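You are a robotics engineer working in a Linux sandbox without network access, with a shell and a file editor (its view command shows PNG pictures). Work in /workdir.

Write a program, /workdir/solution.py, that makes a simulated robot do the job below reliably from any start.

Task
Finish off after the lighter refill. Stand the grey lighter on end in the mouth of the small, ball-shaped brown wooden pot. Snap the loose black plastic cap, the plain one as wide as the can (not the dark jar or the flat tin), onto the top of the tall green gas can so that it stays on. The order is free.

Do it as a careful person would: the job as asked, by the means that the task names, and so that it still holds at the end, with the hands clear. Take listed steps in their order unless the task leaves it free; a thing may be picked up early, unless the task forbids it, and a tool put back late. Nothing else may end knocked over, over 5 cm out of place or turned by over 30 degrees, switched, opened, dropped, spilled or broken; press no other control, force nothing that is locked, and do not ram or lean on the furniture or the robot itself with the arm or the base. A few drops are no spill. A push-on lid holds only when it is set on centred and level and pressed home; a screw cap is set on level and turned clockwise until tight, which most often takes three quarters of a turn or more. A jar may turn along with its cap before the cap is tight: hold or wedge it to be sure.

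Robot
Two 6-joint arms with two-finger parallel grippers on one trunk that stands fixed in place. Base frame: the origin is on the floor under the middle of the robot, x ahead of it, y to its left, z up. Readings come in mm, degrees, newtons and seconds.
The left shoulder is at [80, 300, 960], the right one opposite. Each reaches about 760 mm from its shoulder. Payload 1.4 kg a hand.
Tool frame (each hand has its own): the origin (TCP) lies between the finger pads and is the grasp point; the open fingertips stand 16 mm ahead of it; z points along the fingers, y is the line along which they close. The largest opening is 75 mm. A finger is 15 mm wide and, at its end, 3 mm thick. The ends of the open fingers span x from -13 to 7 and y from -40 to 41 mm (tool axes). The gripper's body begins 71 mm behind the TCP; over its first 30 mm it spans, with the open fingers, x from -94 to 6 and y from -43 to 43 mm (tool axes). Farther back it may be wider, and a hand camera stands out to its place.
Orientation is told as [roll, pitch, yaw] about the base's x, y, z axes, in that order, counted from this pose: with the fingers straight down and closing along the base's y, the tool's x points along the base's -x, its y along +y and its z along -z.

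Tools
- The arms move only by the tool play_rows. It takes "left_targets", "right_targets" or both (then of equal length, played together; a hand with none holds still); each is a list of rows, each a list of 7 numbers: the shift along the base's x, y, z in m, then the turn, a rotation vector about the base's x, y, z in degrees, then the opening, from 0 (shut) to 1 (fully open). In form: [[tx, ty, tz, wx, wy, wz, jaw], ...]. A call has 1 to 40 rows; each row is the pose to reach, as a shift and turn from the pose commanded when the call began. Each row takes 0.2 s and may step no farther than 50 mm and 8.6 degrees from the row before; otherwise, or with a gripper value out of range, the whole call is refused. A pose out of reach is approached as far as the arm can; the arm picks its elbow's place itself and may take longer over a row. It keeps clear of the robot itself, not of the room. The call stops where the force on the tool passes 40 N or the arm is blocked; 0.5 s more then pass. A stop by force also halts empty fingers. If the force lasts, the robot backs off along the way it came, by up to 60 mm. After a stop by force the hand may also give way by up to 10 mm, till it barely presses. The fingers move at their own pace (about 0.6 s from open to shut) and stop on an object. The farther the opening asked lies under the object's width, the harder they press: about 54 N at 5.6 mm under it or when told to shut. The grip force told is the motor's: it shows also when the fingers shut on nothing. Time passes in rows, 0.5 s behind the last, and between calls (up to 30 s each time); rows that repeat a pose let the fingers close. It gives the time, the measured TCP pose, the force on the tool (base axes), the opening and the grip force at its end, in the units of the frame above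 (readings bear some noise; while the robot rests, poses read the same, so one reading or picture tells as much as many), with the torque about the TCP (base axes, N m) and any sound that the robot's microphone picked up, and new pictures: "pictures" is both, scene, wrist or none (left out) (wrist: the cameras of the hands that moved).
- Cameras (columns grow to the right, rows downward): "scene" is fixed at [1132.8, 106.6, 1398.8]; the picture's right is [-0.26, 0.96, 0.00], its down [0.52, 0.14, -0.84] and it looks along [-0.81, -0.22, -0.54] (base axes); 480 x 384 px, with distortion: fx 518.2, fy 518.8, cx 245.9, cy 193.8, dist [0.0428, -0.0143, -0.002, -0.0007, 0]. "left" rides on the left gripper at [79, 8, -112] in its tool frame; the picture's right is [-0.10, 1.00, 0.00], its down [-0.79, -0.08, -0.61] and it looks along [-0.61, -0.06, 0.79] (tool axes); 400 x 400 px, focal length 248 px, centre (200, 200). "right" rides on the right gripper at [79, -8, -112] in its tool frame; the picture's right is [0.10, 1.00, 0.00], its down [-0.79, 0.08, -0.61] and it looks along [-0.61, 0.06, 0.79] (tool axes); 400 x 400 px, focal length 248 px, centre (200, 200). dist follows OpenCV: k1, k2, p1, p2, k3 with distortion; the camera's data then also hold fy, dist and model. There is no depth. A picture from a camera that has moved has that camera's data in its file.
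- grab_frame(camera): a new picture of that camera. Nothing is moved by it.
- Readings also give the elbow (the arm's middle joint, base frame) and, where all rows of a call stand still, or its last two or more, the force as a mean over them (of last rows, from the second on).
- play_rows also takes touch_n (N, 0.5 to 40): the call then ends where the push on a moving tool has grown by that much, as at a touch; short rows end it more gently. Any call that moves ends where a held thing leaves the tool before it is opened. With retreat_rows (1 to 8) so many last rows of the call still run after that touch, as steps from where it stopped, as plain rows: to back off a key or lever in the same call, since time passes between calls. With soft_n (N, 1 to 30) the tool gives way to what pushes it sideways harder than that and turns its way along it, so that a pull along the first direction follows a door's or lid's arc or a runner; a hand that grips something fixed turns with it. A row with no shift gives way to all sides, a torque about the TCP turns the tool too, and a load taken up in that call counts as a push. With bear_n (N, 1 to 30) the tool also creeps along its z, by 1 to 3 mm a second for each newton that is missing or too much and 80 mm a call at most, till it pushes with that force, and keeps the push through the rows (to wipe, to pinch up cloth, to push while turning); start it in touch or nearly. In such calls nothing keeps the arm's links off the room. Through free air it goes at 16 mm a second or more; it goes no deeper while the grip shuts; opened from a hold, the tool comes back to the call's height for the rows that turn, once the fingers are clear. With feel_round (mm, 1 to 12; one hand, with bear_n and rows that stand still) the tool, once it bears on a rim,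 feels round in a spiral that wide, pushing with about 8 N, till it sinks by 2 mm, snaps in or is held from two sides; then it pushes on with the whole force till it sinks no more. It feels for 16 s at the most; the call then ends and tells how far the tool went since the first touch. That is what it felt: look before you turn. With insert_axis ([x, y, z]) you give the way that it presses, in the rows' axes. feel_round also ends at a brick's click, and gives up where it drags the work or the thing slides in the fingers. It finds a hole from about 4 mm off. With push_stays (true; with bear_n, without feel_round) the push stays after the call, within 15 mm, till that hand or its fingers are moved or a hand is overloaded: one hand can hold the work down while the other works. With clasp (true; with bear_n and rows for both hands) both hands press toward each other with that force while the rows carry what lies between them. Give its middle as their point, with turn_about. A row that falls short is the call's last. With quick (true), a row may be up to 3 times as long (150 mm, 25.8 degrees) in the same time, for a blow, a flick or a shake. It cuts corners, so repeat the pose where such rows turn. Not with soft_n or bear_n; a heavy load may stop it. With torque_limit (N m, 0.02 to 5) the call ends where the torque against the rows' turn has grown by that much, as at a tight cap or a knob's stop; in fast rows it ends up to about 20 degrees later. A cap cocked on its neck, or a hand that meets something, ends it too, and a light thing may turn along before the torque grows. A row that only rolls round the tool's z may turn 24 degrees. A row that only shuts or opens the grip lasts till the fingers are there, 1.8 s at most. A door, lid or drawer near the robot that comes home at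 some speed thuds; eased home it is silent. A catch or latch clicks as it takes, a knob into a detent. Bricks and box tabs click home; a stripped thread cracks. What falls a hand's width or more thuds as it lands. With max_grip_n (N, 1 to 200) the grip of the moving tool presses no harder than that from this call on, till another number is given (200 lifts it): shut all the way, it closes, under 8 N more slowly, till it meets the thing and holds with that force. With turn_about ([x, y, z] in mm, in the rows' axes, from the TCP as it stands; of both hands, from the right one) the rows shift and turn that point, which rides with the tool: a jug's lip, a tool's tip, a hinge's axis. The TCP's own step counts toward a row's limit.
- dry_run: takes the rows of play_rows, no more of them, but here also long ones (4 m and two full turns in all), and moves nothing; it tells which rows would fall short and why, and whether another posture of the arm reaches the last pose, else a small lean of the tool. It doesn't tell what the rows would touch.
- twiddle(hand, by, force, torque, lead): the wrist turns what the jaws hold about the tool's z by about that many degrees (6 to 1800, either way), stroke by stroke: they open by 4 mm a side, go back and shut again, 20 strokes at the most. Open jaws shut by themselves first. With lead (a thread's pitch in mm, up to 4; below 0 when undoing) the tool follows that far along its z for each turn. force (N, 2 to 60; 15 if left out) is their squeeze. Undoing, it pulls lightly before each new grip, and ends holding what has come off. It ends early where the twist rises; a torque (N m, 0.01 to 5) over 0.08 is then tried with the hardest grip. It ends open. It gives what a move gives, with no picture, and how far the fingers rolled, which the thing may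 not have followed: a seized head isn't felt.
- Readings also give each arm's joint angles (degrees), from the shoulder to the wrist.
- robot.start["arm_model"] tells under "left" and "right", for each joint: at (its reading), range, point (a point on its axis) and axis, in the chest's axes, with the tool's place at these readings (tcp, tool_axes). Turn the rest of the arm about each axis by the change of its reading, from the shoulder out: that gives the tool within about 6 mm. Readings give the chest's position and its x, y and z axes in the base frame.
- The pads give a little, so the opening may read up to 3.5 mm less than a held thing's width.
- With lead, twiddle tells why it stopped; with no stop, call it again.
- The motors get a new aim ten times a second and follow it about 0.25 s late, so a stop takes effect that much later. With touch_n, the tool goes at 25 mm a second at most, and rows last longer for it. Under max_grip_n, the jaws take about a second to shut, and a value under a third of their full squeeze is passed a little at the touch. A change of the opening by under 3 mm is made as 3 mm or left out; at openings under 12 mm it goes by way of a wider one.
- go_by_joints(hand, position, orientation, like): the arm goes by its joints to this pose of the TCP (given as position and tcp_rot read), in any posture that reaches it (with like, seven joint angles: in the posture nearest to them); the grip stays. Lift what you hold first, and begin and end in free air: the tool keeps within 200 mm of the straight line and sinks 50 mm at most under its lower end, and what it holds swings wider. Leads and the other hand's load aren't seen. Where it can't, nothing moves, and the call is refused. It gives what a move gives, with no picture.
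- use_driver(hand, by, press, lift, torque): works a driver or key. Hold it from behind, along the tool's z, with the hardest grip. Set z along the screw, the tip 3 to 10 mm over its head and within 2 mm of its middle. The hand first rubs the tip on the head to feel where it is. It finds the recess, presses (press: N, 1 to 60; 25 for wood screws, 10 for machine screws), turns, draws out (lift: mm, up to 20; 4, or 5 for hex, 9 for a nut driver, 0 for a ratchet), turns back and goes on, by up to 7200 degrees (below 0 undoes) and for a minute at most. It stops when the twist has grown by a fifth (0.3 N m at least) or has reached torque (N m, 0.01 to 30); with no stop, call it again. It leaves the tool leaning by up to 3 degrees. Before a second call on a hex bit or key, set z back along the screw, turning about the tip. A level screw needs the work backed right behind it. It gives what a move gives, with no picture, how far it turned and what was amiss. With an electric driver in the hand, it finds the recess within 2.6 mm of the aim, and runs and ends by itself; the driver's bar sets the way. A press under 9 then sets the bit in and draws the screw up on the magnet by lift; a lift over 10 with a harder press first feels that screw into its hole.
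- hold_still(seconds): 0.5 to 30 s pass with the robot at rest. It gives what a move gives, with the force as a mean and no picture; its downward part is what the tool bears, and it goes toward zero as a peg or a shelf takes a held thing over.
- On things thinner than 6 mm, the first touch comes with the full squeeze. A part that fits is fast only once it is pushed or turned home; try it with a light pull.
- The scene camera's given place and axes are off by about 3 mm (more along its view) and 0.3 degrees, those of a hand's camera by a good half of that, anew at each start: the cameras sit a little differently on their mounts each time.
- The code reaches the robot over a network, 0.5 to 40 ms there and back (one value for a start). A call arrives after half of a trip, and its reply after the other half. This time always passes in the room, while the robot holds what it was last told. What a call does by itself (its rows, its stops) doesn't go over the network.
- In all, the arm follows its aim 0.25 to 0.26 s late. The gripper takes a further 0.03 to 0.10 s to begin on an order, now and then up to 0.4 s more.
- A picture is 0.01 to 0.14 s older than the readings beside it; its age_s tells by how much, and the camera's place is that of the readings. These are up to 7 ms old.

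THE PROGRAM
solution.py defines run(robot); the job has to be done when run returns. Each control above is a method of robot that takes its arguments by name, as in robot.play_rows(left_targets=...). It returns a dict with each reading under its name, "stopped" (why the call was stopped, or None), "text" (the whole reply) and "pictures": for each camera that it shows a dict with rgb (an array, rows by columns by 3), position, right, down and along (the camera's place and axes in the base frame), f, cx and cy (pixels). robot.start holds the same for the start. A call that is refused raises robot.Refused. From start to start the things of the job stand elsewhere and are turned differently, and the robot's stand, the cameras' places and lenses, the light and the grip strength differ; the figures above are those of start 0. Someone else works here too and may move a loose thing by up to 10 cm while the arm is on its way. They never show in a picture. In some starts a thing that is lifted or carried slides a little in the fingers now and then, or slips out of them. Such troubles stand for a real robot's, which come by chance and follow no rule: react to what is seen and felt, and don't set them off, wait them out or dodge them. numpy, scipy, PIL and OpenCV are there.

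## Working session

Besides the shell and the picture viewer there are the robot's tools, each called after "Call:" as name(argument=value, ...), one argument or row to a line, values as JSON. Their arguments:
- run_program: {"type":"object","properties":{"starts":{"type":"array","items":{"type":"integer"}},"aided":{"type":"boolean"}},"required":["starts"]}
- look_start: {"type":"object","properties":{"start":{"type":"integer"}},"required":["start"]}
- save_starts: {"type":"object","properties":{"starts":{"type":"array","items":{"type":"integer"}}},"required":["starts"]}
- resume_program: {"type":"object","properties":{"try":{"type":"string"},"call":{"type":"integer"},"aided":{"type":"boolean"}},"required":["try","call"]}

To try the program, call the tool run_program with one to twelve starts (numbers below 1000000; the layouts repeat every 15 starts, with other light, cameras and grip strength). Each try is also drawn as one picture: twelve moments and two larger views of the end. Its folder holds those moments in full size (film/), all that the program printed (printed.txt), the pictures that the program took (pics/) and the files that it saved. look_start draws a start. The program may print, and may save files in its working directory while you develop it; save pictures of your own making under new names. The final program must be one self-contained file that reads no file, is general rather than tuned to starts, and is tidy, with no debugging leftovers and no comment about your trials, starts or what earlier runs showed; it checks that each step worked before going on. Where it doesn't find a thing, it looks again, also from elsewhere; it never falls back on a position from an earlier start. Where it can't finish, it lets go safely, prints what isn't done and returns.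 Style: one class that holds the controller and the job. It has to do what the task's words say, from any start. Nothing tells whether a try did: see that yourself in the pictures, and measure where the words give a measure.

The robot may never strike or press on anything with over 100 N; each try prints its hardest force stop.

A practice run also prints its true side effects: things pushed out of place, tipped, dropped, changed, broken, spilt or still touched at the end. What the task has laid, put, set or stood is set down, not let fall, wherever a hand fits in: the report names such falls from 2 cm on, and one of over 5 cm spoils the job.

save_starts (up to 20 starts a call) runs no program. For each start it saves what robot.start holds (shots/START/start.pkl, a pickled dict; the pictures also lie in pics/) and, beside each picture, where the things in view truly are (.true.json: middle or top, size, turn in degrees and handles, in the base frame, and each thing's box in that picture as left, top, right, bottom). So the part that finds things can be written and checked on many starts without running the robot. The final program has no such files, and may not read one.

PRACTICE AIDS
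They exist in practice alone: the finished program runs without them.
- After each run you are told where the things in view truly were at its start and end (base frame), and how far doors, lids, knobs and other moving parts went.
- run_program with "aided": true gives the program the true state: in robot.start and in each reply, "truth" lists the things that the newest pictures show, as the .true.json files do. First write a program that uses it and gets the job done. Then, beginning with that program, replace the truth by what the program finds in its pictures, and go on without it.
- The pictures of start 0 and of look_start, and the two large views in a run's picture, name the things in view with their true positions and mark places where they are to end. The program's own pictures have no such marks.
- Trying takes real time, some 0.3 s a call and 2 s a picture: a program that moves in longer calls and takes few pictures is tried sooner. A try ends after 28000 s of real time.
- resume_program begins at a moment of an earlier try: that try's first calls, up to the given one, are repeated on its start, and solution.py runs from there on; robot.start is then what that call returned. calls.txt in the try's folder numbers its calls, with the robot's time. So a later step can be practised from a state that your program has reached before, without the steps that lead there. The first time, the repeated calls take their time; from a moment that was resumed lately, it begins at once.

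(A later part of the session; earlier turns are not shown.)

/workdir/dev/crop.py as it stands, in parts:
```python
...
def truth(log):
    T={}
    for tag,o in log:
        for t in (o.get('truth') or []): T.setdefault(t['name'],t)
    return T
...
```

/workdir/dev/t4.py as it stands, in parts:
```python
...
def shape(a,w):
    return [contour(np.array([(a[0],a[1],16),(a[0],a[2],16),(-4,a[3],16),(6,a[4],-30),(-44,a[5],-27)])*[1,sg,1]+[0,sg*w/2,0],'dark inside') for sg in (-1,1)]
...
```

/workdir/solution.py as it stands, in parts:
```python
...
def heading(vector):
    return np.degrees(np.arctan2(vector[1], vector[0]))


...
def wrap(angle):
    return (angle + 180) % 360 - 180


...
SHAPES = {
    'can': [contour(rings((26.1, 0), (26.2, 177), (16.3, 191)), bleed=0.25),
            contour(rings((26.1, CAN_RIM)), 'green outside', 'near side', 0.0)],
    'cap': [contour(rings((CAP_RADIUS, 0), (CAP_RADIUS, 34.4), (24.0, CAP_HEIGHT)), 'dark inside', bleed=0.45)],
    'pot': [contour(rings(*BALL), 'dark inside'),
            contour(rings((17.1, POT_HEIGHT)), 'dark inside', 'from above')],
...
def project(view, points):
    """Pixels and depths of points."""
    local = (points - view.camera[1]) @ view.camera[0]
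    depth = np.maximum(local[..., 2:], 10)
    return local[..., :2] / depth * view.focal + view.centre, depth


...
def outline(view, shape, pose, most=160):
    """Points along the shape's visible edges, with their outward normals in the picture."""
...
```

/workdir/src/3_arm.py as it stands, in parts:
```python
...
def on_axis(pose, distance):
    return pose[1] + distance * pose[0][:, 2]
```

```bash
cd /workdir; head -c 29000 src/4_job.py
```

```text
SLOTS = {'left': slice(0, 12), 'right': slice(12, 24), 'scene': slice(24, 30),
         **{name: slice(30 + 3 * i, 33 + 3 * i) for i, name in enumerate(SHAPES)}}
JOINT_ERROR = spread(1.2, 2.5, 3.5, 4.0, 2.5, 2.5)
LOCAL_ERROR = spread(0.7, 0.7, 0.7, 3.0, 3.0, 3.0)
UNKNOWN_PLACE = spread(15.0, 60.0, 60.0)
TRACK_MERIT = {'can': 0.45, 'cap': 0.55, 'pot': 0.5, 'lighter': 0.5, 'torch': 0.55}
SEARCH_MERIT = {'can': 0.55, 'cap': 0.8, 'pot': 0.62, 'lighter': 0.62, 'torch': 0.65}
BULK = {'can': (27, CAN_TOP), 'cap': (27, CAP_HEIGHT), 'pot': (28, POT_HEIGHT), 'lighter': (13, LIGHTER_LENGTH),
        'torch': (12, 116)}
GRIP_FORCE = {'cap': 8, 'lighter': 20}
GRIP_WIDTH = {'cap': (38, 58), 'lighter': (18, 28)}
OPENING = {'cap': 75, 'lighter': 38}
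VANTAGES = {
    'right': [(470, -90, 1020, 25, 20), (450, -250, 1000, 0, 5), (450, -220, 1020, 5, 22), (440, -20, 1040, 30, 24)],
    'left': [(400, 200, 1040, -25, 18), (440, 90, 1040, -30, 24)]}


class Job:
    """The controller and the job. A RuntimeError means that a step has to be tried again."""

    def __init__(self, robot):
        self.robot, self.reading = robot, robot.start
        self.arms = {hand: make_arm(robot.start, hand) for hand in HANDS}
        self.state = np.zeros(30 + 3 * len(SHAPES))
        self.covariance = np.eye(len(self.state))
        self.covariance[SLOTS['scene'], SLOTS['scene']] = spread(0.25, 0.25, 0.25, 3.5, 3.5, 3.5)
        for hand, arm in self.arms.items():
            self.covariance[SLOTS[hand], SLOTS[hand]] = np.diag(np.r_[JOINT_ERROR.diagonal(), LOCAL_ERROR.diagonal()])
            arm.lag, arm.jaw, arm.load, arm.grip = np.zeros(6), 1.0, None, None
            arm.mount, arm.mount_match = (np.eye(3), np.zeros(3)), 0.5
        self.places = {}
        self.random = np.random.default_rng(0)
        self.snapped = self.stood = False
        self.presses = 0

    # Where the hands are

    def joints(self, hand):
        return np.array(self.reading[hand + '_joint angles'])[JOINTS]

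    def opening(self, hand):
        return self.reading[hand + '_grip_width']

    def read_pose(self, hand):
        axes = Rotation.from_euler('xyz', self.reading[hand + '_tcp_rot'], degrees=True).as_matrix() @ DOWNWARD
        return axes, np.array(self.reading[hand + '_position'], float)

    def error_map(self, hand, joints):
        """From a hand's slot of the state (joint offsets, then a local rest) to its twist off the readings."""
        return np.c_[forward(self.arms[hand], joints)[1], np.eye(6)]

    def tool(self, hand):
        """The best estimate of the true tool pose."""
        return nudge(self.read_pose(hand), self.error_map(hand, self.joints(hand)) @ self.state[SLOTS[hand]])

    def solve(self, hand, pose, joints=None, margin=1.5):
        """The joint readings that give a true tool pose, or None if it is out of reach."""
        arm, now = self.arms[hand], self.joints(hand)
        if joints is None:
            seed = np.r_[heading(pose[1] - arm.points[0]), arm.home[1:]]
            joints = inverse(arm, pose, seed)[0]
        misfit = twist_between(forward(arm, now)[0], self.read_pose(hand))
        error = self.error_map(hand, joints) @ self.state[SLOTS[hand]]
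        joints, miss = inverse(arm, nudge(nudge(pose, -error), -misfit), joints, margin)
        return joints if miss < 1.5 else None

    # Moving

    def drive(self, hand, path, **options):
        """Play a path of joint angles, each led by the play that friction takes up."""
        arm, start = self.arms[hand], self.joints(hand)
        origin, lag, before, rows = forward(arm, start + arm.lag)[0], arm.lag, start, []
        for joints in path:
            lag, before = np.clip(lag + 12 * (joints - before), -PLAY, PLAY), joints
            twist = twist_between(origin, forward(arm, joints + lag)[0])
            rows.append([*(twist[3:] / 1000), *twist[:3], arm.jaw])
        self.reading = self.robot.play_rows(**{hand + '_targets': np.array(rows).tolist()}, **options)
        self.snapped |= 'snap' in str(self.reading.get('heard'))
        arm.lag = np.clip(before + lag - self.joints(hand), -PLAY, PLAY)

        kept = np.exp(-np.linalg.norm(self.joints(hand) - start) / 60)
        local = slice(SLOTS[hand].start + 6, SLOTS[hand].stop)
        self.state[local] *= kept
        self.covariance[local] *= kept
        self.covariance[:, local] *= kept
        self.covariance[local, local] += (1.02 - kept ** 2) * LOCAL_ERROR

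        least = GRIP_WIDTH[arm.load][0] - 6 if arm.load else 0
        if self.reading['stopped']:
            arm.lag = np.zeros(6)
        if arm.load and (self.opening(hand) < least or 'le' in str(self.reading['stopped']).split('XX')[1:]):
            name, arm.load = arm.load, None
            raise RuntimeError(f'the {name} slipped out of the fingers')
        if self.reading['stopped']:
            raise RuntimeError(f'the {hand} arm was stopped: {self.reading["stopped"]}')

    def trace(self, hand, goals, mm=22, degrees=5):
        """Poses and joint angles along straight lines through the goals, or None if the arm can't follow."""
        pose, joints, steps = self.tool(hand), self.joints(hand), []
        for goal in goals:
            for pose in between(pose, goal, mm, degrees):
                reached = self.solve(hand, pose, joints)
                if reached is None and steps:
                    return None
                joints = joints if reached is None else reached
                steps.append((pose, joints))
        return steps if reached is not None else None

    def move(self, hand, *goals, mm=22):
        steps = self.trace(hand, goals, mm)
        if steps is None:
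            raise RuntimeError(f'the {hand} arm cannot reach')
        for first in range(0, len(steps), 40):
            self.drive(hand, [joints for _, joints in steps[first:first + 40]])

    def set_jaw(self, hand, width, force=200):
        self.arms[hand].jaw = width / 75
        self.drive(hand, [self.joints(hand)] * 3, max_grip_n=force)

    def room(self, hand, pose, joints, opening, ignore=()):
        """The least clearance of the arm and its load from the known things and of the camera from the table."""
        arm, balls = self.arms[hand], hand_balls(hand, opening)
        if arm.load:
            radius, length = BULK[arm.load]
            balls = np.r_[balls, [(*on_axis(arm.grip, z), radius) for z in np.linspace(radius / 2, length - radius / 2, 5)]]
        balls[:, :3] = balls[:, :3] @ pose[0].T + pose[1]
        least = (balls[:, 2] - balls[:, 3])[balls[:, 3] == 18].min() - TABLE + 4
        for name, place in self.places.items():
            if name not in ignore:
                radius, length = BULK[name]
                upright = abs(place[0][2, 2]) > 0.7
                for z in (length / 2,) if upright else np.linspace(10, length - 10, 3):
                    middle = on_axis(place, z)
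                    top = middle[2] + (length / 2 if upright else min(radius, place[1][2] - TABLE))
                    least = min(least, clearance(balls, middle, radius, top))
        return least

    def feasible(self, hand, poses, opening, ignore=(), margin=4):
        """The least clearance over some poses, or minus infinity if one is out of easy reach."""
        least = np.inf
        for pose in poses:
            joints = self.solve(hand, pose, margin=margin)
            if joints is None:
                return -np.inf
            least = min(least, self.room(hand, pose, joints, opening, ignore))
        return least

    def travel(self, hand, goal, height=0.0):
        """Go to a pose by the simplest way that keeps clear of the known things, no lower than height between."""
        here, shoulder, opening = self.tool(hand), self.arms[hand].points[0], self.opening(hand)
        enough = min(25, 0.9 * min(self.room(hand, pose, None, opening) for pose in (here, goal)))
        routes = [[goal]] if height <= min(here[1][2], goal[1][2]) else []
        for inward in (0, 60):
            for level in sorted({max(height, z) for z in (min(here[1][2], goal[1][2]), 870, 930, 980, 1020, 1060)}):
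                corners = [(pose[0], np.r_[pose[1][:2], max(level, pose[1][2])]) for pose in (here, goal)]
                vias = [(axes, point - inward * along(heading(point - shoulder))) for axes, point in corners]
                routes.append([*vias, goal])
                if level > here[1][2] + 20:
                    routes.append([(here[0], np.r_[vias[0][1][:2], level]), (goal[0], np.r_[vias[1][1][:2], level]), goal])
        best = (-np.inf, None)
        for route in routes:
            steps = self.trace(hand, route, mm=30, degrees=8)
            if steps:
                least = min(self.room(hand, *step, opening) for step in steps)
                best = max(best, (least, route), key=lambda entry: entry[0])
                if least >= enough:
                    break
        if best[0] < min(enough, 5):
            raise RuntimeError(f'the {hand} arm finds no free way')
        self.move(hand, *best[1])

    def settle(self, hand, aim, check, point, directions, tolerance, slack):
        """Bring a point of the tool to where aim() has it, finely along two directions, looking after each step."""
        for attempt in range(7):
            check()
            goal, here = aim(), self.tool(hand)
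            miss = goal[0] @ point + goal[1] - here[0] @ point - here[1]
            fine = directions @ miss
            rest = np.linalg.norm(miss - fine @ directions)
            if abs(fine).max() < tolerance * (1 + 0.15 * attempt) and rest < slack:
                return
            if abs(fine).max() > 4.5 or rest > slack or np.linalg.norm(turn_between(here[0], goal[0])) > 4:
                self.move(hand, goal, mm=8)
                continue
            wrist = forward(self.arms[hand], self.joints(hand))[1][:, 3:5]
            effect = directions @ (wrist[3:] + np.radians(np.cross(wrist[:3].T, here[0] @ point)).T)
            step = np.linalg.solve(effect.T @ effect + 0.2 * np.eye(2), effect.T @ fine)
            step = np.sign(step) * np.maximum(abs(step) - 0.12, 0)
            self.drive(hand, [self.joints(hand) + np.r_[0, 0, 0, step, 0]])
        raise RuntimeError(f'the {hand} hand does not settle')

    # Looking

    def look(self, camera):
        picture = self.robot.grab_frame(camera=camera)['pictures'][camera]
        if camera == 'scene':
            view = make_view(picture)
            view.told = view.camera
            return view
        arm, view = self.arms[camera], make_view(picture, camera, self.opening(camera))
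        told = compose(invert(self.read_pose(camera)), view.camera)
        if self.opening(camera) > 73 and arm.mount_match < 0.9:
            fit = measure_mount(picture, told, self.opening(camera))
            if fit.match > arm.mount_match:
                arm.mount, arm.mount_match = invert(fit.pose), fit.match
        view.in_tool = compose(arm.mount, told)
        if arm.load:
            self.check_grip(view)
        return view

    def check_grip(self, view):
        """Measure how the load sits in the fingers, then keep it out of the search for other things."""
        arm = self.arms[view.hand]
        view.camera = view.in_tool
        prior = SimpleNamespace(pose=arm.grip, covariance=spread(2, 5, 2, 3, 1, 3))
        fit = locate(view, arm.load, self.scatter(prior, 8, 2), 8, lambda pose: prior)
        if fit.merit > 0.45:
            arm.grip = fit.pose
        pixels = project(view, SHAPES[arm.load][0].points @ arm.grip[0].T + arm.grip[1])[0]
        cover = cv2.fillConvexPoly(np.zeros_like(view.free), cv2.convexHull(pixels.astype(np.int32)), 1)
        view.free, view.maps = view.free * (1 - cv2.dilate(cover, np.ones((7, 7)))), {}

    def scatter(self, prior, count, scale=1):
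        draws = self.random.multivariate_normal(np.zeros(6), prior.covariance, count)
        return [prior.pose] + [nudge(prior.pose, scale * twist) for twist in draws]

    def aim_camera(self, view):
        if view.hand:
            view.camera = compose(self.tool(view.hand), view.in_tool)
        else:
            view.camera = nudge(view.told, self.state[SLOTS['scene']])

    def expectation(self, view, name, pose, anew=False):
        """How far off a thing at the pose may appear, given all that is uncertain about it and the camera."""
        link, covariance = np.zeros((6, len(self.state))), self.covariance.copy()
        link[2:5, SLOTS[name]] = np.eye(3)
        if anew:
            covariance[SLOTS[name]] = covariance[:, SLOTS[name]] = 0
            covariance[SLOTS[name], SLOTS[name]] = UNKNOWN_PLACE
        pivot = self.tool(view.hand)[1] if view.hand else view.camera[1]
        lever = -np.eye(6)
        lever[3:, :3] = np.radians(np.cross(pose[1] - pivot, np.eye(3))).T
        own = self.error_map(view.hand, self.joints(view.hand)) if view.hand else np.eye(6)
        link[:, SLOTS[view.hand or 'scene']] = lever @ own
        tilt = 1.2 if name == 'lighter' or pose[1][2] > TABLE + 100 else 0.4
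        noise = spread(tilt, tilt, 1, 0.5, 0.5, 0.5)
        sight = pose[1] - view.camera[1]
        noise[3:, 3:] += np.outer(sight, sight) * (3e-5 * np.linalg.norm(sight) + 0.003) ** 2
        return SimpleNamespace(pose=pose, link=link, state=covariance, covariance=link @ covariance @ link.T + noise)

    def learn(self, name, fit):
        """Condition the hands' errors and the things' places on a fit."""
        prior = fit.prior
        gain = prior.state @ prior.link.T @ np.linalg.inv(prior.covariance)
        self.covariance = prior.state - gain @ (prior.covariance - fit.covariance) @ gain.T
        self.covariance = (self.covariance + self.covariance.T) / 2
        change = gain @ fit.twist
        self.state[:30] += change[:30]
        self.places[name] = prior.pose
        for other, pose in self.places.items():
            self.places[other] = nudge(pose, np.r_[0, 0, change[SLOTS[other]], 0])

    def track(self, view, name):
        """Confirm a thing at its known place."""
        self.aim_camera(view)
        prior = self.expectation(view, name, self.places[name])
        doubt = np.sqrt(prior.covariance.diagonal()[3:].max())
        fit = locate(view, name, self.scatter(prior, 24 if doubt > 8 else 3), 2.5 * doubt + 4, lambda pose: prior)
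        if fit.merit > TRACK_MERIT[name] and fit.surprise < 5:
            self.learn(name, fit)
            return True
        return False

    def search(self, view, name, near=None, reach=130):
        """Look for a thing all over the table, or within reach of a point."""
        self.aim_camera(view)
        spots = np.stack(np.meshgrid(*(np.arange(low + 20, high, 45) for low, high in TABLE_AREA.T)), 2).reshape(-1, 2)
        if near is not None:
            spots = spots[np.hypot(*(spots - near[:2]).T) < reach + 30]
        if name == 'lighter':
            guesses = [lying(spot, yaw, LIGHTER_HALF) for spot in spots for yaw in range(0, 360, 10)]
        else:
            guesses = [standing(spot) for spot in spots]
        if view.hand and name != 'lighter':
            guesses = [pose for guess in guesses for pose in self.scatter(SimpleNamespace(
                pose=guess, covariance=self.expectation(view, name, guess).covariance * np.outer(*[[1, 1, 0, 0, 0, 1]] * 2)), 4)]

        def expect(pose):
            rest = lying(pose[1], heading(pose[0][:, 2]), LIGHTER_HALF) if name == 'lighter' else standing(pose[1])
            return self.expectation(view, name, rest, anew=True)

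        fit = locate(view, name, guesses, 28, expect)
        if fit.merit < SEARCH_MERIT[name]:
            return False
        if any(np.hypot(*(fit.pose[1] - pose[1])[:2]) < 30 for other, pose in self.places.items() if other != name):
            return False
        self.learn(name, fit)
        return True

    def observe(self, camera, wanted=()):
        """Take a picture, confirm the known things in it and seek the wanted ones. Returns those seen."""
        view = self.view = self.look(camera)
        seen = [name for name in SHAPES if name in self.places and self.track(view, name)]
        for name in wanted:
            if name not in seen and self.search(view, name, self.places[name][1] if name in self.places else None):
                seen.append(name)
        return seen

    def watch(self, hand, name):
        """Look at a thing that the hand is about to work on; it has to be where it was."""
        before = self.places[name][1]
        if name not in self.observe(hand, [name]):
            self.forget(name)
            raise RuntimeError(f'the {name} is not where it was')
        if np.linalg.norm(self.places[name][1] - before) > 20:
            raise RuntimeError(f'the {name} has moved')

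    def forget(self, name):
        self.places.pop(name, None)

    def overlook(self, hand, vantage, wanted=()):
        if not self.arms[hand].load and self.opening(hand) < 73:
            self.set_jaw(hand, 75)
        self.travel(hand, (attitude(*vantage[3:]), np.array(vantage[:3], float)), height=930)
        return self.observe(hand, wanted)

    def find(self, name):
        """Make sure that a thing's place is known, looking from one place after another."""
        if name in self.places or name != 'lighter' and name in self.observe('scene', [name]):
            return
        for hand in HANDS[::-1]:
            if not self.arms[hand].load:
                for vantage in VANTAGES[hand]:
                    if name in self.overlook(hand, vantage, [other for other in ('can', name) if other not in self.places]):
                        return
                self.park(hand)
        raise RuntimeError(f'the {name} is not to be seen')

    def park(self, hand):
        side = 1 if hand == 'left' else -1
        self.travel(hand, (attitude(0, 5), np.array([380.0, 300 * side, 1000.0])), height=930)

    # Grasping

    def take(self, hand, name, grasp, standoffs, tolerance):
        """Come at a thing by steps, correcting by sight, then grip it and lift it a little."""
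        arm = self.arms[hand]
        self.travel(hand, shifted(grasp(), *standoffs[0]), height=TABLE + 110)
        self.watch(hand, name)
        self.set_jaw(hand, OPENING[name])
        for standoff in standoffs[1:]:
            self.move(hand, shifted(grasp(), *standoff), mm=15)
            self.watch(hand, name)
        across = grasp()[0][:, 1] * [1, 1, 0]
        self.settle(hand, grasp, lambda: self.watch(hand, name), PAD, np.array([across, UP]), tolerance, 4.0)
        grip = compose(invert(self.tool(hand)), self.places[name])
        self.set_jaw(hand, 0, GRIP_FORCE[name])
        if not GRIP_WIDTH[name][0] < self.opening(hand) < GRIP_WIDTH[name][1]:
            self.release(hand, OPENING[name])
            self.forget(name)
            raise RuntimeError(f'the fingers missed the {name}')
        arm.load, arm.grip = name, (grip[0], grip[1] - [0, on_axis(grip, BULK[name][1] / 2)[1], 0])
        self.forget(name)
        self.move(hand, shifted(self.tool(hand), up=30), mm=10)
        self.look(hand)

    def release(self, hand, width, back=0.0, up=50.0):
        """Open the fingers and take them away. What they held is taken to stay where it is."""
        arm = self.arms[hand]
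        name, arm.load = arm.load, None
        self.set_jaw(hand, width)
        self.move(hand, shifted(self.tool(hand), back, up), mm=12)

    def assume(self, name, pose, doubt):
        self.places[name] = pose
        self.covariance[SLOTS[name]] = self.covariance[:, SLOTS[name]] = 0
        self.covariance[SLOTS[name], SLOTS[name]] = spread(doubt, doubt, doubt)

    def holder(self, name):
        return next((hand for hand in HANDS if self.arms[hand].load == name), None)

    def bearing(self, hand, point):
        return heading(point - self.arms[hand].points[0])

    def holding_at(self, hand, point, yaw):
        """The tool pose at the given heading that has its load upright with its foot at the point."""
        axes, foot = self.arms[hand].grip
        axis = axes[:, 2]
        pitch = np.degrees(np.arctan2(-axis[0], -axis[2]))
        lean = np.degrees(np.arcsin(axis[1]))
        tool = attitude(yaw, pitch, lean)
        return tool, point - tool @ foot

    # The cap

    def cap_grasp(self, yaw, pitch):
        return pinch(self.places['cap'][1] + 12 * UP, yaw, pitch)

    def fetch_cap(self):
        self.find('can')
        self.find('cap')
        can, cap, plans = self.places['can'][1], self.places['cap'][1], []
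        for hand in HANDS:
            for pitch in (42, 47, 51, 54):
                over = [pinch(can + (CAP_SEAT + z) * UP, self.bearing(hand, can), pitch) for z in (12, 45)]
                if self.feasible(hand, over, 75, ('can', 'cap'), 3) > 0:
                    for swing in (0, -15, 15, -30, 30):
                        yaw = self.bearing(hand, cap) + swing
                        grasp = self.cap_grasp(yaw, pitch)
                        room = self.feasible(hand, [grasp, shifted(grasp, 25, 60)], 75, ('cap',), 3)
                        plans.append((min(room, 18) - 0.05 * abs(swing) - 0.05 * pitch + 3 * (hand == 'right'), hand, yaw, pitch))
        merit, hand, yaw, pitch = max(plans, default=(-np.inf,) * 4)
        if merit < 0:
            raise RuntimeError('the cap is out of reach')
        self.prepare(hand)
        self.take(hand, 'cap', lambda: self.cap_grasp(yaw, pitch), [(35, 75), (10, 40), (0, 0)], 2.5)

    def prepare(self, hand):
        """Get the other arm out of the way, and have this one's camera measured against the can."""
        other = HANDS[hand == 'left']
        if abs(self.tool(other)[1][1]) < 260 or self.tool(other)[1][0] > 430:
            self.park(other)
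        if self.covariance.diagonal()[SLOTS[hand]][:6].sum() > 0.5 * JOINT_ERROR.trace():
            self.overlook(hand, VANTAGES[hand][0], ['can'])

    def seat_cap(self, hand):
        self.find('can')

        def over(height, back=0.0):
            can = self.places['can'][1]
            return shifted(self.holding_at(hand, can + height * UP, self.bearing(hand, can)), back)

        self.travel(hand, over(CAN_TOP + 6, 75), height=TABLE + 110)
        self.watch(hand, 'can')
        self.move(hand, over(CAN_TOP + 9, 10), mm=15)
        self.watch(hand, 'can')
        for height, tolerance in ((CAP_SEAT + 17, 1.6), (CAP_SEAT + 3.5, 1.0)):
            self.move(hand, over(height), mm=6)
            self.settle(hand, lambda: over(height), lambda: self.watch(hand, 'can'), self.arms[hand].grip[1],
                        np.eye(3)[:2], tolerance, 2.5)
        self.release(hand, 75, 55, 25)
        self.assume('cap', standing(self.places['can'][1], CAP_SEAT), 1.5)
        self.watch(hand, 'cap')

    def press_cap(self):
        """One short push with the shut fingertips; the joints are bent for it just as the force will bend them back."""
        can, plans = self.places['can'][1], []
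        top = CAP_SEAT + CAP_HEIGHT + 1
        for hand in HANDS:
            yaw = self.bearing(hand, can)
            plans += [(pitch, hand, yaw) for pitch in range(16, 62, 3) if self.feasible(
                hand, [pinch(can + (top + z) * UP, yaw, pitch) for z in (0, 25)], 0, ('can', 'cap'), 3) > 0][:1]
        if not plans:
            raise RuntimeError('the can is out of reach')
        pitch, hand, yaw = min(plans)
        axes, tip = attitude(yaw, pitch), np.array([5.0, 0.0, 16.0])

        def over(height):
            return axes, self.places['cap'][1] + (CAP_HEIGHT + height) * UP - axes @ tip

        def check():
            self.watch(hand, 'can')

        self.prepare(hand)
        self.travel(hand, shifted(over(25), 30), height=TABLE + 240)
        self.watch(hand, 'cap')
        self.set_jaw(hand, 0)
        self.move(hand, over(18), mm=12)
        while not self.snapped and self.presses < 5:
            check()
            self.move(hand, over(5), mm=6)
            self.settle(hand, lambda: over(5), check, tip, np.eye(3)[:2], 1.2, 2.5)
            joints, here = self.joints(hand), self.tool(hand)
            jacobian = forward(self.arms[hand], joints)[1]
            sink = np.degrees(jacobian[5] + np.radians(np.cross(jacobian[:3].T, here[0] @ tip))[:, 2]) / 1000
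            force = 14 + 4 * self.presses
            rise = self.solve(hand, shifted(here, up=12), joints)
            shares = (0.25, 0.5, 0.75, 1, 1, 0.65, 0.3) if self.presses else (0.33, 0.67, 1, 1, 0.5)
            self.presses += 1
            self.drive(hand, [joints - np.degrees(sink * force * share / STIFFNESS) for share in shares] + [joints, rise])
        self.move(hand, shifted(over(25), 30))
        self.set_jaw(hand, 75)
        self.watch(hand, 'cap')
        self.park(hand)
        if not self.snapped:
            raise RuntimeError('the cap does not snap')

    def advance_cap(self):
        if self.holder('cap'):
            self.seat_cap(self.holder('cap'))
        elif 'cap' in self.places and self.places['cap'][1][2] > TABLE + 100:
            self.press_cap()
        else:
            self.fetch_cap()
        return self.snapped

    # The lighter

    def lighter_grasp(self, pose, distance, flip, pitch, lean):
        return pinch(on_axis(pose, distance) - 4.3 * UP, heading(pose[0][:, 2]) + flip, pitch, lean)

    def fetch_lighter(self):
        """Take the lighter so that it can be stood up, or else so that it can be laid down in a better way."""
        hand = 'right'
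        self.find('lighter')
        self.prepare(hand)
        place, plans = self.places['lighter'], []
        ways = [(52, 0, pitch, 0) for pitch in (-24, -22, -20)]
        ways += [(41, flip, pitch, lean) for flip in (0, 180) for pitch in (48, 42, 30, 15, 0) for lean in (0, 5, -5, 9, -9)]
        for way in ways:
            grasp = self.lighter_grasp(place, *way)
            room = self.feasible(hand, [grasp, shifted(grasp, 0, 50)], OPENING['lighter'], ('lighter',), 2.5)
            if room > 3:
                plans.append((min(room, 12) - 0.5 * abs(way[3]) + 0.02 * abs(way[2]) + 20 * (way[2] < 0), way))
        if not plans:
            raise RuntimeError('the lighter is out of reach')
        way = max(plans)[1]
        if way[2] >= 0:
            self.lay_spot = self.plan_lay(hand, compose(invert(self.lighter_grasp(place, *way)), place))
        self.set_jaw(hand, OPENING['lighter'])
        self.take(hand, 'lighter', lambda: self.lighter_grasp(self.places['lighter'], *way),
                  [(25 * (way[2] > 20), 65), (0, 25), (0, 4)], 0.9)

    def plan_lay(self, hand, grip):
        """A bare place and a heading at which the lighter can be laid down and then taken for standing it up."""
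        self.overlook(hand, VANTAGES[hand][1], ['pot'])
        self.aim_camera(self.view)
        xs, ys = np.arange(400.0, 620, 2), np.arange(-470.0, -40, 2)
        bare, options = bare_table(self.view, xs, ys), []
        for i in range(10, 76, 5):
            for j in range(25, len(ys) - 25, 10):
                for yaw in (90, 75, 105, 60, -90, -75, -60):
                    ends = [np.round([i, j] + z / 2 * along(yaw)[:2]).astype(int) for z in (-35, 0, 35)]
                    margin = min(bare[tuple(end)] for end in ends)
                    if margin > 20:
                        cost = 0.3 * (xs[i] - 400) + 0.05 * abs(ys[j] + 260) - min(margin, 45) + 10 * (yaw < 0)
                        options.append((cost, xs[i], ys[j], yaw))
        for margin, least in ((8, 22), (4, 10)):
            for _, x, y, yaw in sorted(options):
                pose = lying([x, y, 0] - 40 * along(yaw), yaw, LIGHTER_HALF)
                poses = [self.lighter_grasp(pose, 52, 0, -22, 0), compose(pose, invert(grip))]
                poses += [shifted(tool, up=65) for tool in poses]
                if self.feasible(hand, poses, OPENING['lighter'], ('lighter',), margin) > least - 4:
                    return pose
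        raise RuntimeError('there is no room to turn the lighter')

    def lay_lighter(self, hand):
        arm, spot = self.arms[hand], self.lay_spot

        def over(height):
            return shifted(compose(spot, invert(arm.grip)), up=height)

        self.travel(hand, over(35))
        self.observe(hand)
        self.move(hand, over(-2.5), mm=6)
        self.release(hand, OPENING['lighter'] + 6, 15, 55)
        self.assume('lighter', spot, 5)
        self.watch(hand, 'lighter')

    def stand_lighter(self, hand):
        self.find('pot')
        arm, pot = self.arms[hand], self.places['pot'][1]
        plans = []
        for swing in (0, 15, -15, 30, -30, 45, -45):
            yaw = self.bearing(hand, pot) + swing
            poses = [shifted(self.holding_at(hand, pot + z * UP, yaw), back) for z, back in ((POT_FLOOR, 0), (65, 0), (65, 50))]
            plans.append((min(self.feasible(hand, poses, 40, ('pot',), 3), 18) - 0.05 * abs(swing), yaw))
        room, yaw = max(plans)
        if room < 0:
            raise RuntimeError('the pot is out of reach')

        def over(height, back=0.0):
            return 
```

```bash
cd /workdir; tail -c +28900 src/4_job.py; ls runs dev; cat dev/mont.py dev/sheet.py
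```

```text
aise RuntimeError('the pot is out of reach')

        def over(height, back=0.0):
            return shifted(self.holding_at(hand, self.places['pot'][1] + height * UP, yaw), back)

        self.travel(hand, over(POT_HEIGHT + 12, 55))
        self.watch(hand, 'pot')
        directions = np.array([along(yaw), along(yaw + 90)])
        for height, tolerance in ((POT_HEIGHT + 7, 1.5), (POT_FLOOR + 14, 1.8)):
            self.move(hand, over(height), mm=10)
            self.settle(hand, lambda: over(height), lambda: self.watch(hand, 'pot'), arm.grip[1], directions, tolerance, 3.5)
        self.move(hand, over(POT_FLOOR - 1), mm=5)
        self.observe(hand)
        self.release(hand, 55, 65, 20)
        self.observe(hand)
        self.stood = True

    def advance_lighter(self):
        hand = self.holder('lighter')
        if not hand:
            self.fetch_lighter()
        elif self.arms[hand].grip[0][2, 2] < -0.2:
            self.stand_lighter(hand)
        else:
            self.lay_lighter(hand)
        return self.stood

    # The whole job

    def persist(self, advance):
        setbacks = 0
        for _ in range(20):
            try:
                if advance():
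                    return True
            except (RuntimeError, self.robot.Refused) as trouble:
                print('setback:', trouble)
                setbacks += 1
                if setbacks > 1:
                    break
        return False

    def run(self):
        self.observe('scene', ['can', 'pot', 'cap', 'torch'])
        self.overlook('right', VANTAGES['right'][0], ['can', 'pot', 'cap', 'torch', 'lighter'])
        self.persist(self.advance_cap)
        self.persist(self.advance_lighter)
        self.park('right')


def run(robot):
    Job(robot).run()
dev:
a1.py
ba.py
base.py
cal1.pkl
cal1.py
cal2.py
cal2_0.5.pkl
cal2_1.pkl
cal3.py
col.py
crop.py
e1.py
e2.py
e3.py
e4.py
e5.py
fr.py
kin.py
m1.py
mont.py
ov.py
pnp.py
r1.py
r2.py
sheet.py
st.py
t1.py
t2.py
t3.py
t4.py
vis0.py
vis1.py

runs:
002_start1
003_start3
004_start3
005_start4
006_start4
007_start4
008_start4
009_start16
010_start0
010_start1
010_start10
010_start13
010_start14
010_start2
010_start5
010_start7
011_start0
011_start1
011_start13
011_start2
011_start3
011_start5
import sys,glob,os
from PIL import Image, ImageDraw
def mont(files,out,cols=4,scale=1):
    ims=[Image.open(f).convert('RGB') for f in files]
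    w=int(max(i.width for i in ims)*scale);h=int(400*scale)
    im=Image.new('RGB',(w*cols,h*((len(ims)+cols-1)//cols)))
    for k,(a,f) in enumerate(zip(ims,files)):
        a=a.resize((int(a.width*scale),int(a.height*scale)),Image.BICUBIC)
        ImageDraw.Draw(a).text((3,3),os.path.basename(f),fill='yellow'); im.paste(a,(k%cols*w,k//cols*h))
    im.save(out)
if __name__=='__main__':
    mont(sys.argv[3:],'/workdir/v/a.png',int(sys.argv[1]),float(sys.argv[2]))
from ba import *
V=getviews(sys.argv[1]); cols=int(sys.argv[2]) if len(sys.argv)>2 else 4
sel=[int(a) for a in sys.argv[3:]] or range(len(V))
ims=[]
for i in sel:
    v=V[i]; im=cv2.resize(v['p']['rgb'][:,:,::-1],(400,400)) .copy()
    cv2.putText(im,f"{i} {v['cam']} {v['tag']}",(3,14),0,.5,(0,255,255)); ims.append(im)
while len(ims)%cols: ims.append(ims[0]*0)
cv2.imwrite('../v/a.png',np.vstack([np.hstack(ims[i:i+cols]) for i in range(0,len(ims),cols)]))
```

View /workdir/start0/pics/000_scene.png

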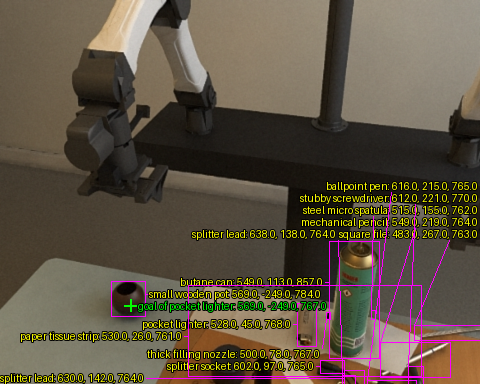

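```bash
cd /workdir; cat > dev/wrap.py <<'EOF'


# ---- dev wrapper
import pickle as _pk, time as _time, traceback as _tb
_NAMES = {'can': 'butane can', 'cap': 'can cap', 'pot': 'small wooden pot', 'lighter': 'pocket lighter', 'torch': 'pocket torch'}
_LOG = []
def _log(*a):
    _LOG.append(' '.join(str(x) for x in a))
def _r(v, n=1):
    return np.round(np.array(v, float), n).tolist()


class _Rob:
    def __init__(s, robot):
        s.r, s.start, s.Refused, s.calls, s.truth, s.t = robot, robot.start, robot.Refused, [], {}, 0
        s.note(robot.start)
    def note(s, o):
        for t in o.get('truth') or []:
            s.truth[t['name']] = t
        s.t = o.get('t', s.t)
    def __getattr__(s, name):
        def call(**k):
            o = getattr(s.r, name)(**k)
            s.calls.append((name, k, o)); s.note(o)
            if name != 'grab_frame':
                h = 'left' if 'left_targets' in k else 'right'
                rows = k.get(h + '_targets') or []
                _log(f'#{len(s.calls)} t={s.t} {name} {h} n={len(rows)}', {a: b for a, b in k.items() if 'targets' not in a} or '', o[h + '_position'], o[h + '_tcp_rot'], 'w', o[h + '_grip_width'], 'F', o[h + '_force'], o['stopped'] or '', o.get('heard') or '')
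            return o
        return call


class Dev(Job):
    def __init__(s, robot):
        s.shots = []
        super().__init__(robot)
    def look(s, camera):
        s._ov = []
        s.shots.append([len(s.robot.calls) + 1, camera, None, s._ov])
        v = super().look(camera)
        s.shots[-1][2] = v.rgb
        return v
    def draw(s, view, name, fit, ok):
        if hasattr(fit, 'pose'):
            s._ov.append((name, ok, fit.merit, [project(view, p)[0] for _, p, _ in outline(view, SHAPES[name], fit.pose)]))
    def tr(s, name):
        t = s.robot.truth.get(_NAMES[name])
        return t
    def say(s, how, view, name, ok):
        fit = _LAST[0]
        msg = f'   [{len(s.robot.calls)} {view.hand or "scene"}] {how} {name} {"ok" if ok else "NO"} merit {fit.merit:.2f}'
        if hasattr(fit, 'pose'):
            msg += f' match {fit.match:.2f} shown {fit.shown:.2f} sur {fit.surprise:.1f} tw {_r(fit.twist)}'
        if name in s.places:
            p = s.places[name]
            c = on_axis(p, BULK[name][1] / 2)
            msg += f' at {_r(c)}'
            if name == 'lighter': msg += f' hd {heading(p[0][:, 2]):.1f}'
            t = s.tr(name)
            if t and 'centre' in t:
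                msg += f' err {_r((c - t["centre"])[:2])}'
                if name == 'lighter': msg += f' {t["yaw"] + 90}'
        if ok or fit.shown > 0.15: _log(msg)
    def track(s, view, name):
        ok = super().track(view, name); s.say('track', view, name, ok); s._ov.append((name, ok) + _LAST[1]); return ok
    def search(s, view, name, *a, **k):
        ok = super().search(view, name, *a, **k); s.say('search', view, name, ok); s._ov.append((name, ok) + _LAST[1]); return ok
    def check_grip(s, view):
        arm = s.arms[view.hand]; name = arm.load
        try:
            return super().check_grip(view)
        finally:
            fit = _LAST[0]; s._ov.append((name, fit.merit > .45) + _LAST[1])
            _log(f'   [{len(s.robot.calls)}] grip {name} merit {fit.merit:.2f}', f'match {fit.match:.2f} shown {fit.shown:.2f} tw {_r(fit.twist)}' if hasattr(fit, 'pose') else '', 'foot', _r(arm.grip[1]), 'axis', _r(arm.grip[0][:, 2], 3))


def _trace(name):
    def f(s, *a, **k):
        _log('==', name, [x for x in a if isinstance(x, str)])
        return getattr(Job, name)(s, *a, **k)
    setattr(Dev, name, f)
for _n in 'find park take release fetch_cap seat_cap press_cap fetch_lighter plan_lay lay_lighter stand_lighter settle overlook recover review'.split():
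    if hasattr(Job, _n): _trace(_n)

_LAST = [None, None]
_locate = locate
def locate(view, name, *a, **k):
    fit = _LAST[0] = _locate(view, name, *a, **k)
    _LAST[1] = (fit.merit, [project(view, p)[0] for _, p, _ in outline(view, SHAPES[name], fit.pose)] if hasattr(fit, 'pose') else [])
    return fit

_print = print
def print(*a):
    _log('!!', *a); _print(*a)


def run(robot):
    rob = _Rob(robot); job = Dev(rob); t0 = _time.process_time()
    try:
        job.run()
    except Exception:
        print(_tb.format_exc())
    finally:
        _print('t', rob.t, 'calls', len(rob.calls), 'pics', len(job.shots), 'cpu', round(_time.process_time() - t0))
        open('log.txt', 'w').write('\n'.join(_LOG) + '\n')
        _pk.dump(dict(start=robot.start, calls=rob.calls), open('calls.pkl', 'wb'))
        _pk.dump(job.shots, open('shots.pkl', 'wb'))
EOF
cat > dev/sh.py <<'EOF'
"""sh.py rundir cols scale [first last | list] : overlay sheet -> v/a.png"""
import sys,pickle,glob,cv2,numpy as np
d=glob.glob('/workdir/runs/'+sys.argv[1])[0]; cols=int(sys.argv[2]); sc=float(sys.argv[3])
S=pickle.load(open(d+'/shots.pkl','rb'))
a=sys.argv[4:]
if a and '-' in a[0]:
    lo,hi=map(int,a[0].split('-')); S=[s for s in S if lo<=s[0]<=hi]
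elif a: S=[s for s in S if s[0] in map(int,a)]
ims=[]
for n,cam,rgb,ov in S:
    if rgb is None: continue
    im=np.zeros((400,480 if any(s[1]=='scene' for s in S) else 400,3),np.uint8); im[:rgb.shape[0],:rgb.shape[1]]=rgb[:,:,::-1]
    if not any(s[1]=='scene' for s in S): im=im[:290]
    im=cv2.resize(im,None,fx=sc,fy=sc,interpolation=cv2.INTER_CUBIC)
    for name,ok,merit,parts in ov:
        col=(0,255,0) if ok else (0,0,255)
        for p in parts:
            for x,y in ((p[::2]+.5)*sc-.5):
                if abs(x)<5000 and abs(y)<5000: cv2.circle(im,(int(round(x)),int(round(y))),0,col,1)
        if parts and (ok or merit>.2):
            x,y=np.clip(parts[0].mean(0)*sc,10,im.shape[1]-60); cv2.putText(im,f'{name[:3]}{merit:.2f}',(int(x),int(y)),0,.38,col)
    cv2.putText(im,f'{n} {cam}',(3,13),0,.45,(0,255,255)); ims.append(im)
while len(ims)%cols: ims.append(ims[0]*0)
cv2.imwrite('/workdir/v/a.png',np.vstack([np.hstack(ims[i:i+cols]) for i in range(0,len(ims),cols)]))
EOF
cat > mk.sh <<'EOF'
#!/bin/sh
cd /workdir
if [ "$1" = final ]; then cat src/*.py > solution.py; else cat src/*.py dev/wrap.py > solution.py; fi
python3 -m py_compile solution.py && (python3 -m pyflakes solution.py 2>/dev/null | grep -v redefinition; true)
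EOF
chmod +x mk.sh; ./mk.sh
```

```text
(no output)
```

Call:
run_program(
  starts=[4],
  aided=true,
)

```text
start 4: the program ran to its end; ended at 35 s after 21 calls; force stops 0; side effects: butane can/cap tipped; butane can/cap is still touched; picture: runs/012_start4/film.png
truly, at the start (base frame, mm): pocket lighter middle [478.0, 45.0, 768.0], turned -85.0 degrees; small wooden pot middle [501.0, -195.0, 784.0], turned -97.0 degrees; butane can middle [499.0, 113.0, 857.0], turned -75.0 degrees; square file middle [433.0, 267.0, 763.0], turned -65.0 degrees; mechanical pencil middle [499.0, 219.0, 764.0], turned -48.0 degrees; steel micro spatula middle [465.0, 155.0, 762.0], turned 6.0 degrees; stubby screwdriver middle [562.0, 221.0, 770.0], turned 14.0 degrees; ballpoint pen middle [566.0, 215.0, 765.0], turned -94.0 degrees; clipper lever middle [604.0, 291.0, 767.0], turned to -0.0 degrees (shut 0.0, open 360.0); nail clipper middle [605.0, 293.0, 765.0], turned -109.0 degrees; brass spacer middle [618.0, 331.0, 764.0], turned 16.0 degrees; thick filling nozzle middle [450.0, 78.0, 767.0], turned 0.0 degrees; chewing gum pack middle [617.0, 234.0, 764.0], turned -39.0 degrees; splitter lead middle [580.0, 142.0, 764.0]; splitter lead middle [588.0, 138.0, 764.0]; splitter socket middle [552.0, 97.0, 765.0], turned 82.0 degrees
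truly, at the end (base frame, mm): pocket lighter middle [478.0, 45.0, 768.0], turned -85.0 degrees; small wooden pot middle [501.0, -195.0, 784.0], turned -97.0 degrees; butane can middle [499.0, 113.0, 857.0], turned -75.0 degrees; can cap middle [379.0, -301.0, 993.0], turned -30.0 degrees; square file middle [433.0, 267.0, 763.0], turned -65.0 degrees; mechanical pencil middle [499.0, 219.0, 764.0], turned -48.0 degrees; steel micro spatula middle [465.0, 155.0, 762.0], turned 6.0 degrees; stubby screwdriver middle [562.0, 221.0, 770.0], turned 14.0 degrees; ballpoint pen middle [566.0, 215.0, 765.0], turned -94.0 degrees; clipper lever middle [604.0, 291.0, 767.0], turned to -0.0 degrees (shut 0.0, open 360.0); nail clipper middle [605.0, 293.0, 765.0], turned -109.0 degrees; brass spacer middle [618.0, 331.0, 764.0], turned 16.0 degrees; thick filling nozzle middle [450.0, 78.0, 767.0], turned 0.0 degrees; chewing gum pack middle [617.0, 234.0, 764.0], turned -39.0 degrees; splitter lead middle [580.0, 142.0, 764.0]; splitter lead middle [588.0, 138.0, 764.0]
truly, parts that move: clipper lever turns from 0 (shut) to 360 (open) degrees: -0 at the start, -0 to -0 on the way, -0 at the end; valve stem slides from 0 (shut) to 2 (open) mm: -0 at the start, -0 to -0 on the way, -0 at the end; torch button slides from 0 (shut) to 2 (open) mm: -0 at the start, -0 to -0 on the way, -0 at the end; gas lever slides from 0 (shut) to 3 (open) mm: -0 at the start, -0 to -0 on the way, -0 at the end; spark wheel turns from 0 (shut) to 360 (open) degrees: 0 at the start, 0 to 0 on the way, 0 at the end
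setback: the right arm cannot reach
setback: the right arm cannot reach
setback: the right arm finds no free way
setback: the right arm finds no free way
t 34.7 calls 21 pics 10 cpu 10
```

```bash
cd /workdir; cat runs/012_start4/log.txt; python3 dev/sh.py 012_start4 4 1
```

```text
   [1 scene] search can ok merit 0.93 match 0.93 shown 1.00 sur 0.7 tw [-0.2, 0.2, -0.9, 5.6, -12.4, -13.1] at [494.0, 115.3, 862.4] err [-5.0, 2.3]
   [1 scene] search pot ok merit 0.83 match 0.83 shown 1.00 sur 0.5 tw [-0.0, -0.0, 1.4, 3.7, -7.1, -16.7] at [496.1, -192.5, 785.0] err [-4.9, 2.5]
   [1 scene] search cap ok merit 0.99 match 0.99 shown 1.00 sur 0.1 tw [-0.0, 0.0, -0.9, 3.2, -1.9, 3.5] at [595.5, -48.4, 778.5]
   [1 scene] search torch ok merit 0.97 match 0.97 shown 1.00 sur 0.7 tw [-0.0, 0.0, 0.4, 0.5, -7.3, 28.9] at [661.1, 18.2, 818.4]
== overlook ['right']
#2 t=5.0 play_rows right n=15  [469.3, -89.5, 1018.9] [0.0, -19.9, 24.9] w 75.1 F [-1.3, -0.8, -0.9]  
   [3 right] track can ok merit 0.88 match 0.88 shown 1.00 sur 1.1 tw [-1.7, -0.6, -5.4, 8.5, -5.5, -3.5] at [495.1, 118.9, 862.4] err [-3.9, 5.9]
   [3 right] track cap ok merit 0.99 match 0.99 shown 1.00 sur 0.6 tw [0.1, -0.1, -0.3, 2.2, 3.2, -0.9] at [597.9, -46.2, 778.5] err [-2.1, 3.8]
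   [3 right] track pot NO merit 0.00 match 0.75 shown 0.19 sur 0.3 tw [0.0, 0.0, -1.9, 0.1, -0.4, -0.4] at [498.6, -190.4, 785.0] err [-2.4, 4.6]
   [3 right] track torch ok merit 0.94 match 0.94 shown 1.00 sur 1.7 tw [0.2, 0.1, 0.0, -8.9, -4.3, 10.5] at [663.9, 19.3, 818.4]
   [3 right] search pot NO merit 0.09 match 0.25 shown 1.00 sur 0.3 tw [-0.0, 0.0, -0.0, 4.9, 0.8, 1.6] at [499.4, -191.7, 785.0] err [-1.6, 3.3]
   [3 right] search lighter ok merit 0.88 match 0.88 shown 1.00 sur 0.4 tw [-0.2, -0.2, -5.0, -0.6, 8.0, 0.1] at [477.2, 47.0, 767.3] hd 5.0 err [-0.8, 2.0] 5.0
== fetch_cap []
== find ['can']
== find ['cap']
== take ['right', 'cap']
#4 t=10.4 play_rows right n=11  [564.2, -63.8, 866.4] [-2.1, -42.1, 26.1] w 75.1 F [0.4, 0.2, 1.9]  
   [5 right] track cap ok merit 0.94 match 0.94 shown 1.00 sur 0.8 tw [0.1, -0.5, 2.5, 1.0, -1.4, -1.5] at [597.6, -47.8, 778.5] err [-2.4, 2.2]
   [5 right] track torch ok merit 0.79 match 0.79 shown 1.00 sur 1.9 tw [0.2, -0.1, -1.9, -4.5, -4.3, 3.5] at [662.7, 18.3, 818.4] err [-2.3, 1.3]
#6 t=11.9 play_rows right n=3 {'max_grip_n': 200} [564.2, -63.9, 866.3] [-2.1, -42.1, 26.1] w 75.1 F [0.4, 0.5, 1.9]  
#7 t=13.0 play_rows right n=3  [585.6, -57.7, 827.5] [-1.6, -42.3, 25.6] w 75.1 F [-10.1, -3.8, 1.7]  
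   [8 right] track cap ok merit 0.91 match 0.91 shown 1.00 sur 0.9 tw [0.1, -0.2, -2.7, 1.7, 1.1, -0.5] at [597.8, -48.1, 778.5] err [-2.2, 1.9]
   [8 right] track torch NO merit 0.51 match 0.51 shown 0.92 sur 0.7 tw [-0.0, -0.1, 5.3, -0.8, -1.1, 0.4] at [662.9, 18.3, 818.4] err [-2.1, 1.3]
#9 t=14.5 play_rows right n=3  [595.9, -49.4, 788.0] [-1.4, -42.5, 25.3] w 75.1 F [-8.9, -4.8, 3.2]  
   [10 right] track cap ok merit 0.83 match 0.83 shown 1.00 sur 1.8 tw [-0.1, -0.1, -0.0, -0.0, 3.3, 0.1] at [598.2, -48.1, 778.5] err [-1.8, 1.9]
   [10 right] track torch NO merit 0.48 match 0.48 shown 0.61 sur 0.4 tw [0.1, 0.1, -0.6, 0.6, 0.5, -0.2] at [663.3, 18.4, 818.4] err [-1.7, 1.4]
== settle ['right']
   [11 right] track cap ok merit 0.83 match 0.83 shown 1.00 sur 0.5 tw [0.0, -0.0, 0.0, 0.1, 0.4, 0.1] at [598.3, -48.2, 778.5] err [-1.7, 1.8]
   [11 right] track torch NO merit 0.42 match 0.42 shown 0.61 sur 0.5 tw [0.1, 0.1, -0.6, 0.9, 0.6, -0.3] at [663.4, 18.4, 818.4] err [-1.6, 1.4]
#12 t=18.1 play_rows right n=3 {'max_grip_n': 8} [599.1, -48.0, 790.0] [-1.5, -43.3, 25.4] w 47.3 F [-3.7, -1.3, 0.2]  
#13 t=19.4 play_rows right n=4  [601.0, -47.4, 818.4] [-1.6, -43.8, 25.4] w 47.3 F [1.1, -0.1, -2.5]  
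   [14] grip cap merit 0.65 match 0.65 shown 0.61 tw [0.5, -8.1, -0.5, -0.9, -0.3, -0.1] foot [12.1, -0.4, 24.2] axis [-0.553, 0.017, -0.833]
== seat_cap ['right']
== find ['can']
#15 t=23.9 play_rows right n=18  [441.7, 65.0, 997.5] [-0.5, -34.1, 43.3] w 47.3 F [0.2, -1.1, -1.0]  
   [16] grip cap merit 0.59 match 0.59 shown 0.65 tw [0.4, 5.0, -0.2, -0.2, -0.4, 5.9] foot [11.9, -0.7, 30.0] axis [-0.624, 0.025, -0.781]
   [16 right] track can ok merit 0.93 match 0.93 shown 0.46 sur 0.7 tw [0.4, 0.3, 0.9, 0.5, 1.0, -0.4] at [497.6, 114.9, 862.4] err [-1.4, 1.9]
   [16 right] track torch ok merit 0.72 match 0.72 shown 1.00 sur 2.7 tw [-0.2, 0.0, -3.8, -13.0, -1.3, 13.5] at [663.5, 17.6, 818.4] err [-1.5, 0.6]
#17 t=25.7 play_rows right n=4  [485.1, 101.1, 1009.9] [0.3, -39.8, 42.8] w 47.3 F [-3.2, -2.3, 0.6]  
   [18] grip cap merit 0.64 match 0.64 shown 0.64 tw [0.6, -0.2, -0.7, -0.5, -0.3, 0.8] foot [11.3, -1.1, 30.8] axis [-0.62, 0.041, -0.783]
   [18 right] track can ok merit 0.82 match 0.82 shown 0.51 sur 1.2 tw [0.2, -0.2, 0.6, 3.5, -1.2, 2.4] at [498.7, 114.4, 862.4] err [-0.3, 1.4]
   [18 right] track torch NO merit 0.55 match 1.00 shown 0.29 sur 0.8 tw [0.0, -0.1, 0.1, -1.0, 0.9, 3.1] at [664.2, 18.1, 818.4] err [-0.8, 1.1]
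!! setback: the right arm cannot reach
== seat_cap ['right']
== find ['can']
#19 t=27.8 play_rows right n=5  [440.3, 55.0, 1004.1] [1.4, -39.0, 42.1] w 47.3 F [1.3, 2.5, 1.6]  
   [20] grip cap merit 0.68 match 0.68 shown 0.65 tw [0.0, -0.7, -0.2, -0.2, 0.1, 1.3] foot [11.1, -1.0, 32.1] axis [-0.611, 0.043, -0.791]
   [20 right] track can ok merit 0.91 match 0.91 shown 0.44 sur 0.6 tw [0.1, 0.1, -0.2, 2.0, 0.5, -0.8] at [498.8, 114.5, 862.4] err [-0.2, 1.5]
   [20 right] track torch ok merit 0.81 match 0.81 shown 1.00 sur 2.5 tw [-0.4, 0.1, -4.5, -13.0, -3.2, 10.2] at [664.3, 18.2, 818.4] err [-0.7, 1.2]
!! setback: the right arm cannot reach
== fetch_lighter []
== find ['lighter']
== plan_lay ['right']
== overlook ['right']
!! setback: the right arm finds no free way
== fetch_lighter []
== find ['lighter']
== plan_lay ['right']
== overlook ['right']
!! setback: the right arm finds no free way
== park ['right']
#21 t=34.7 play_rows right n=17  [382.3, -302.1, 1001.9] [-1.6, -5.0, 0.2] w 47.3 F [-5.7, 0.7, -2.8]  
```

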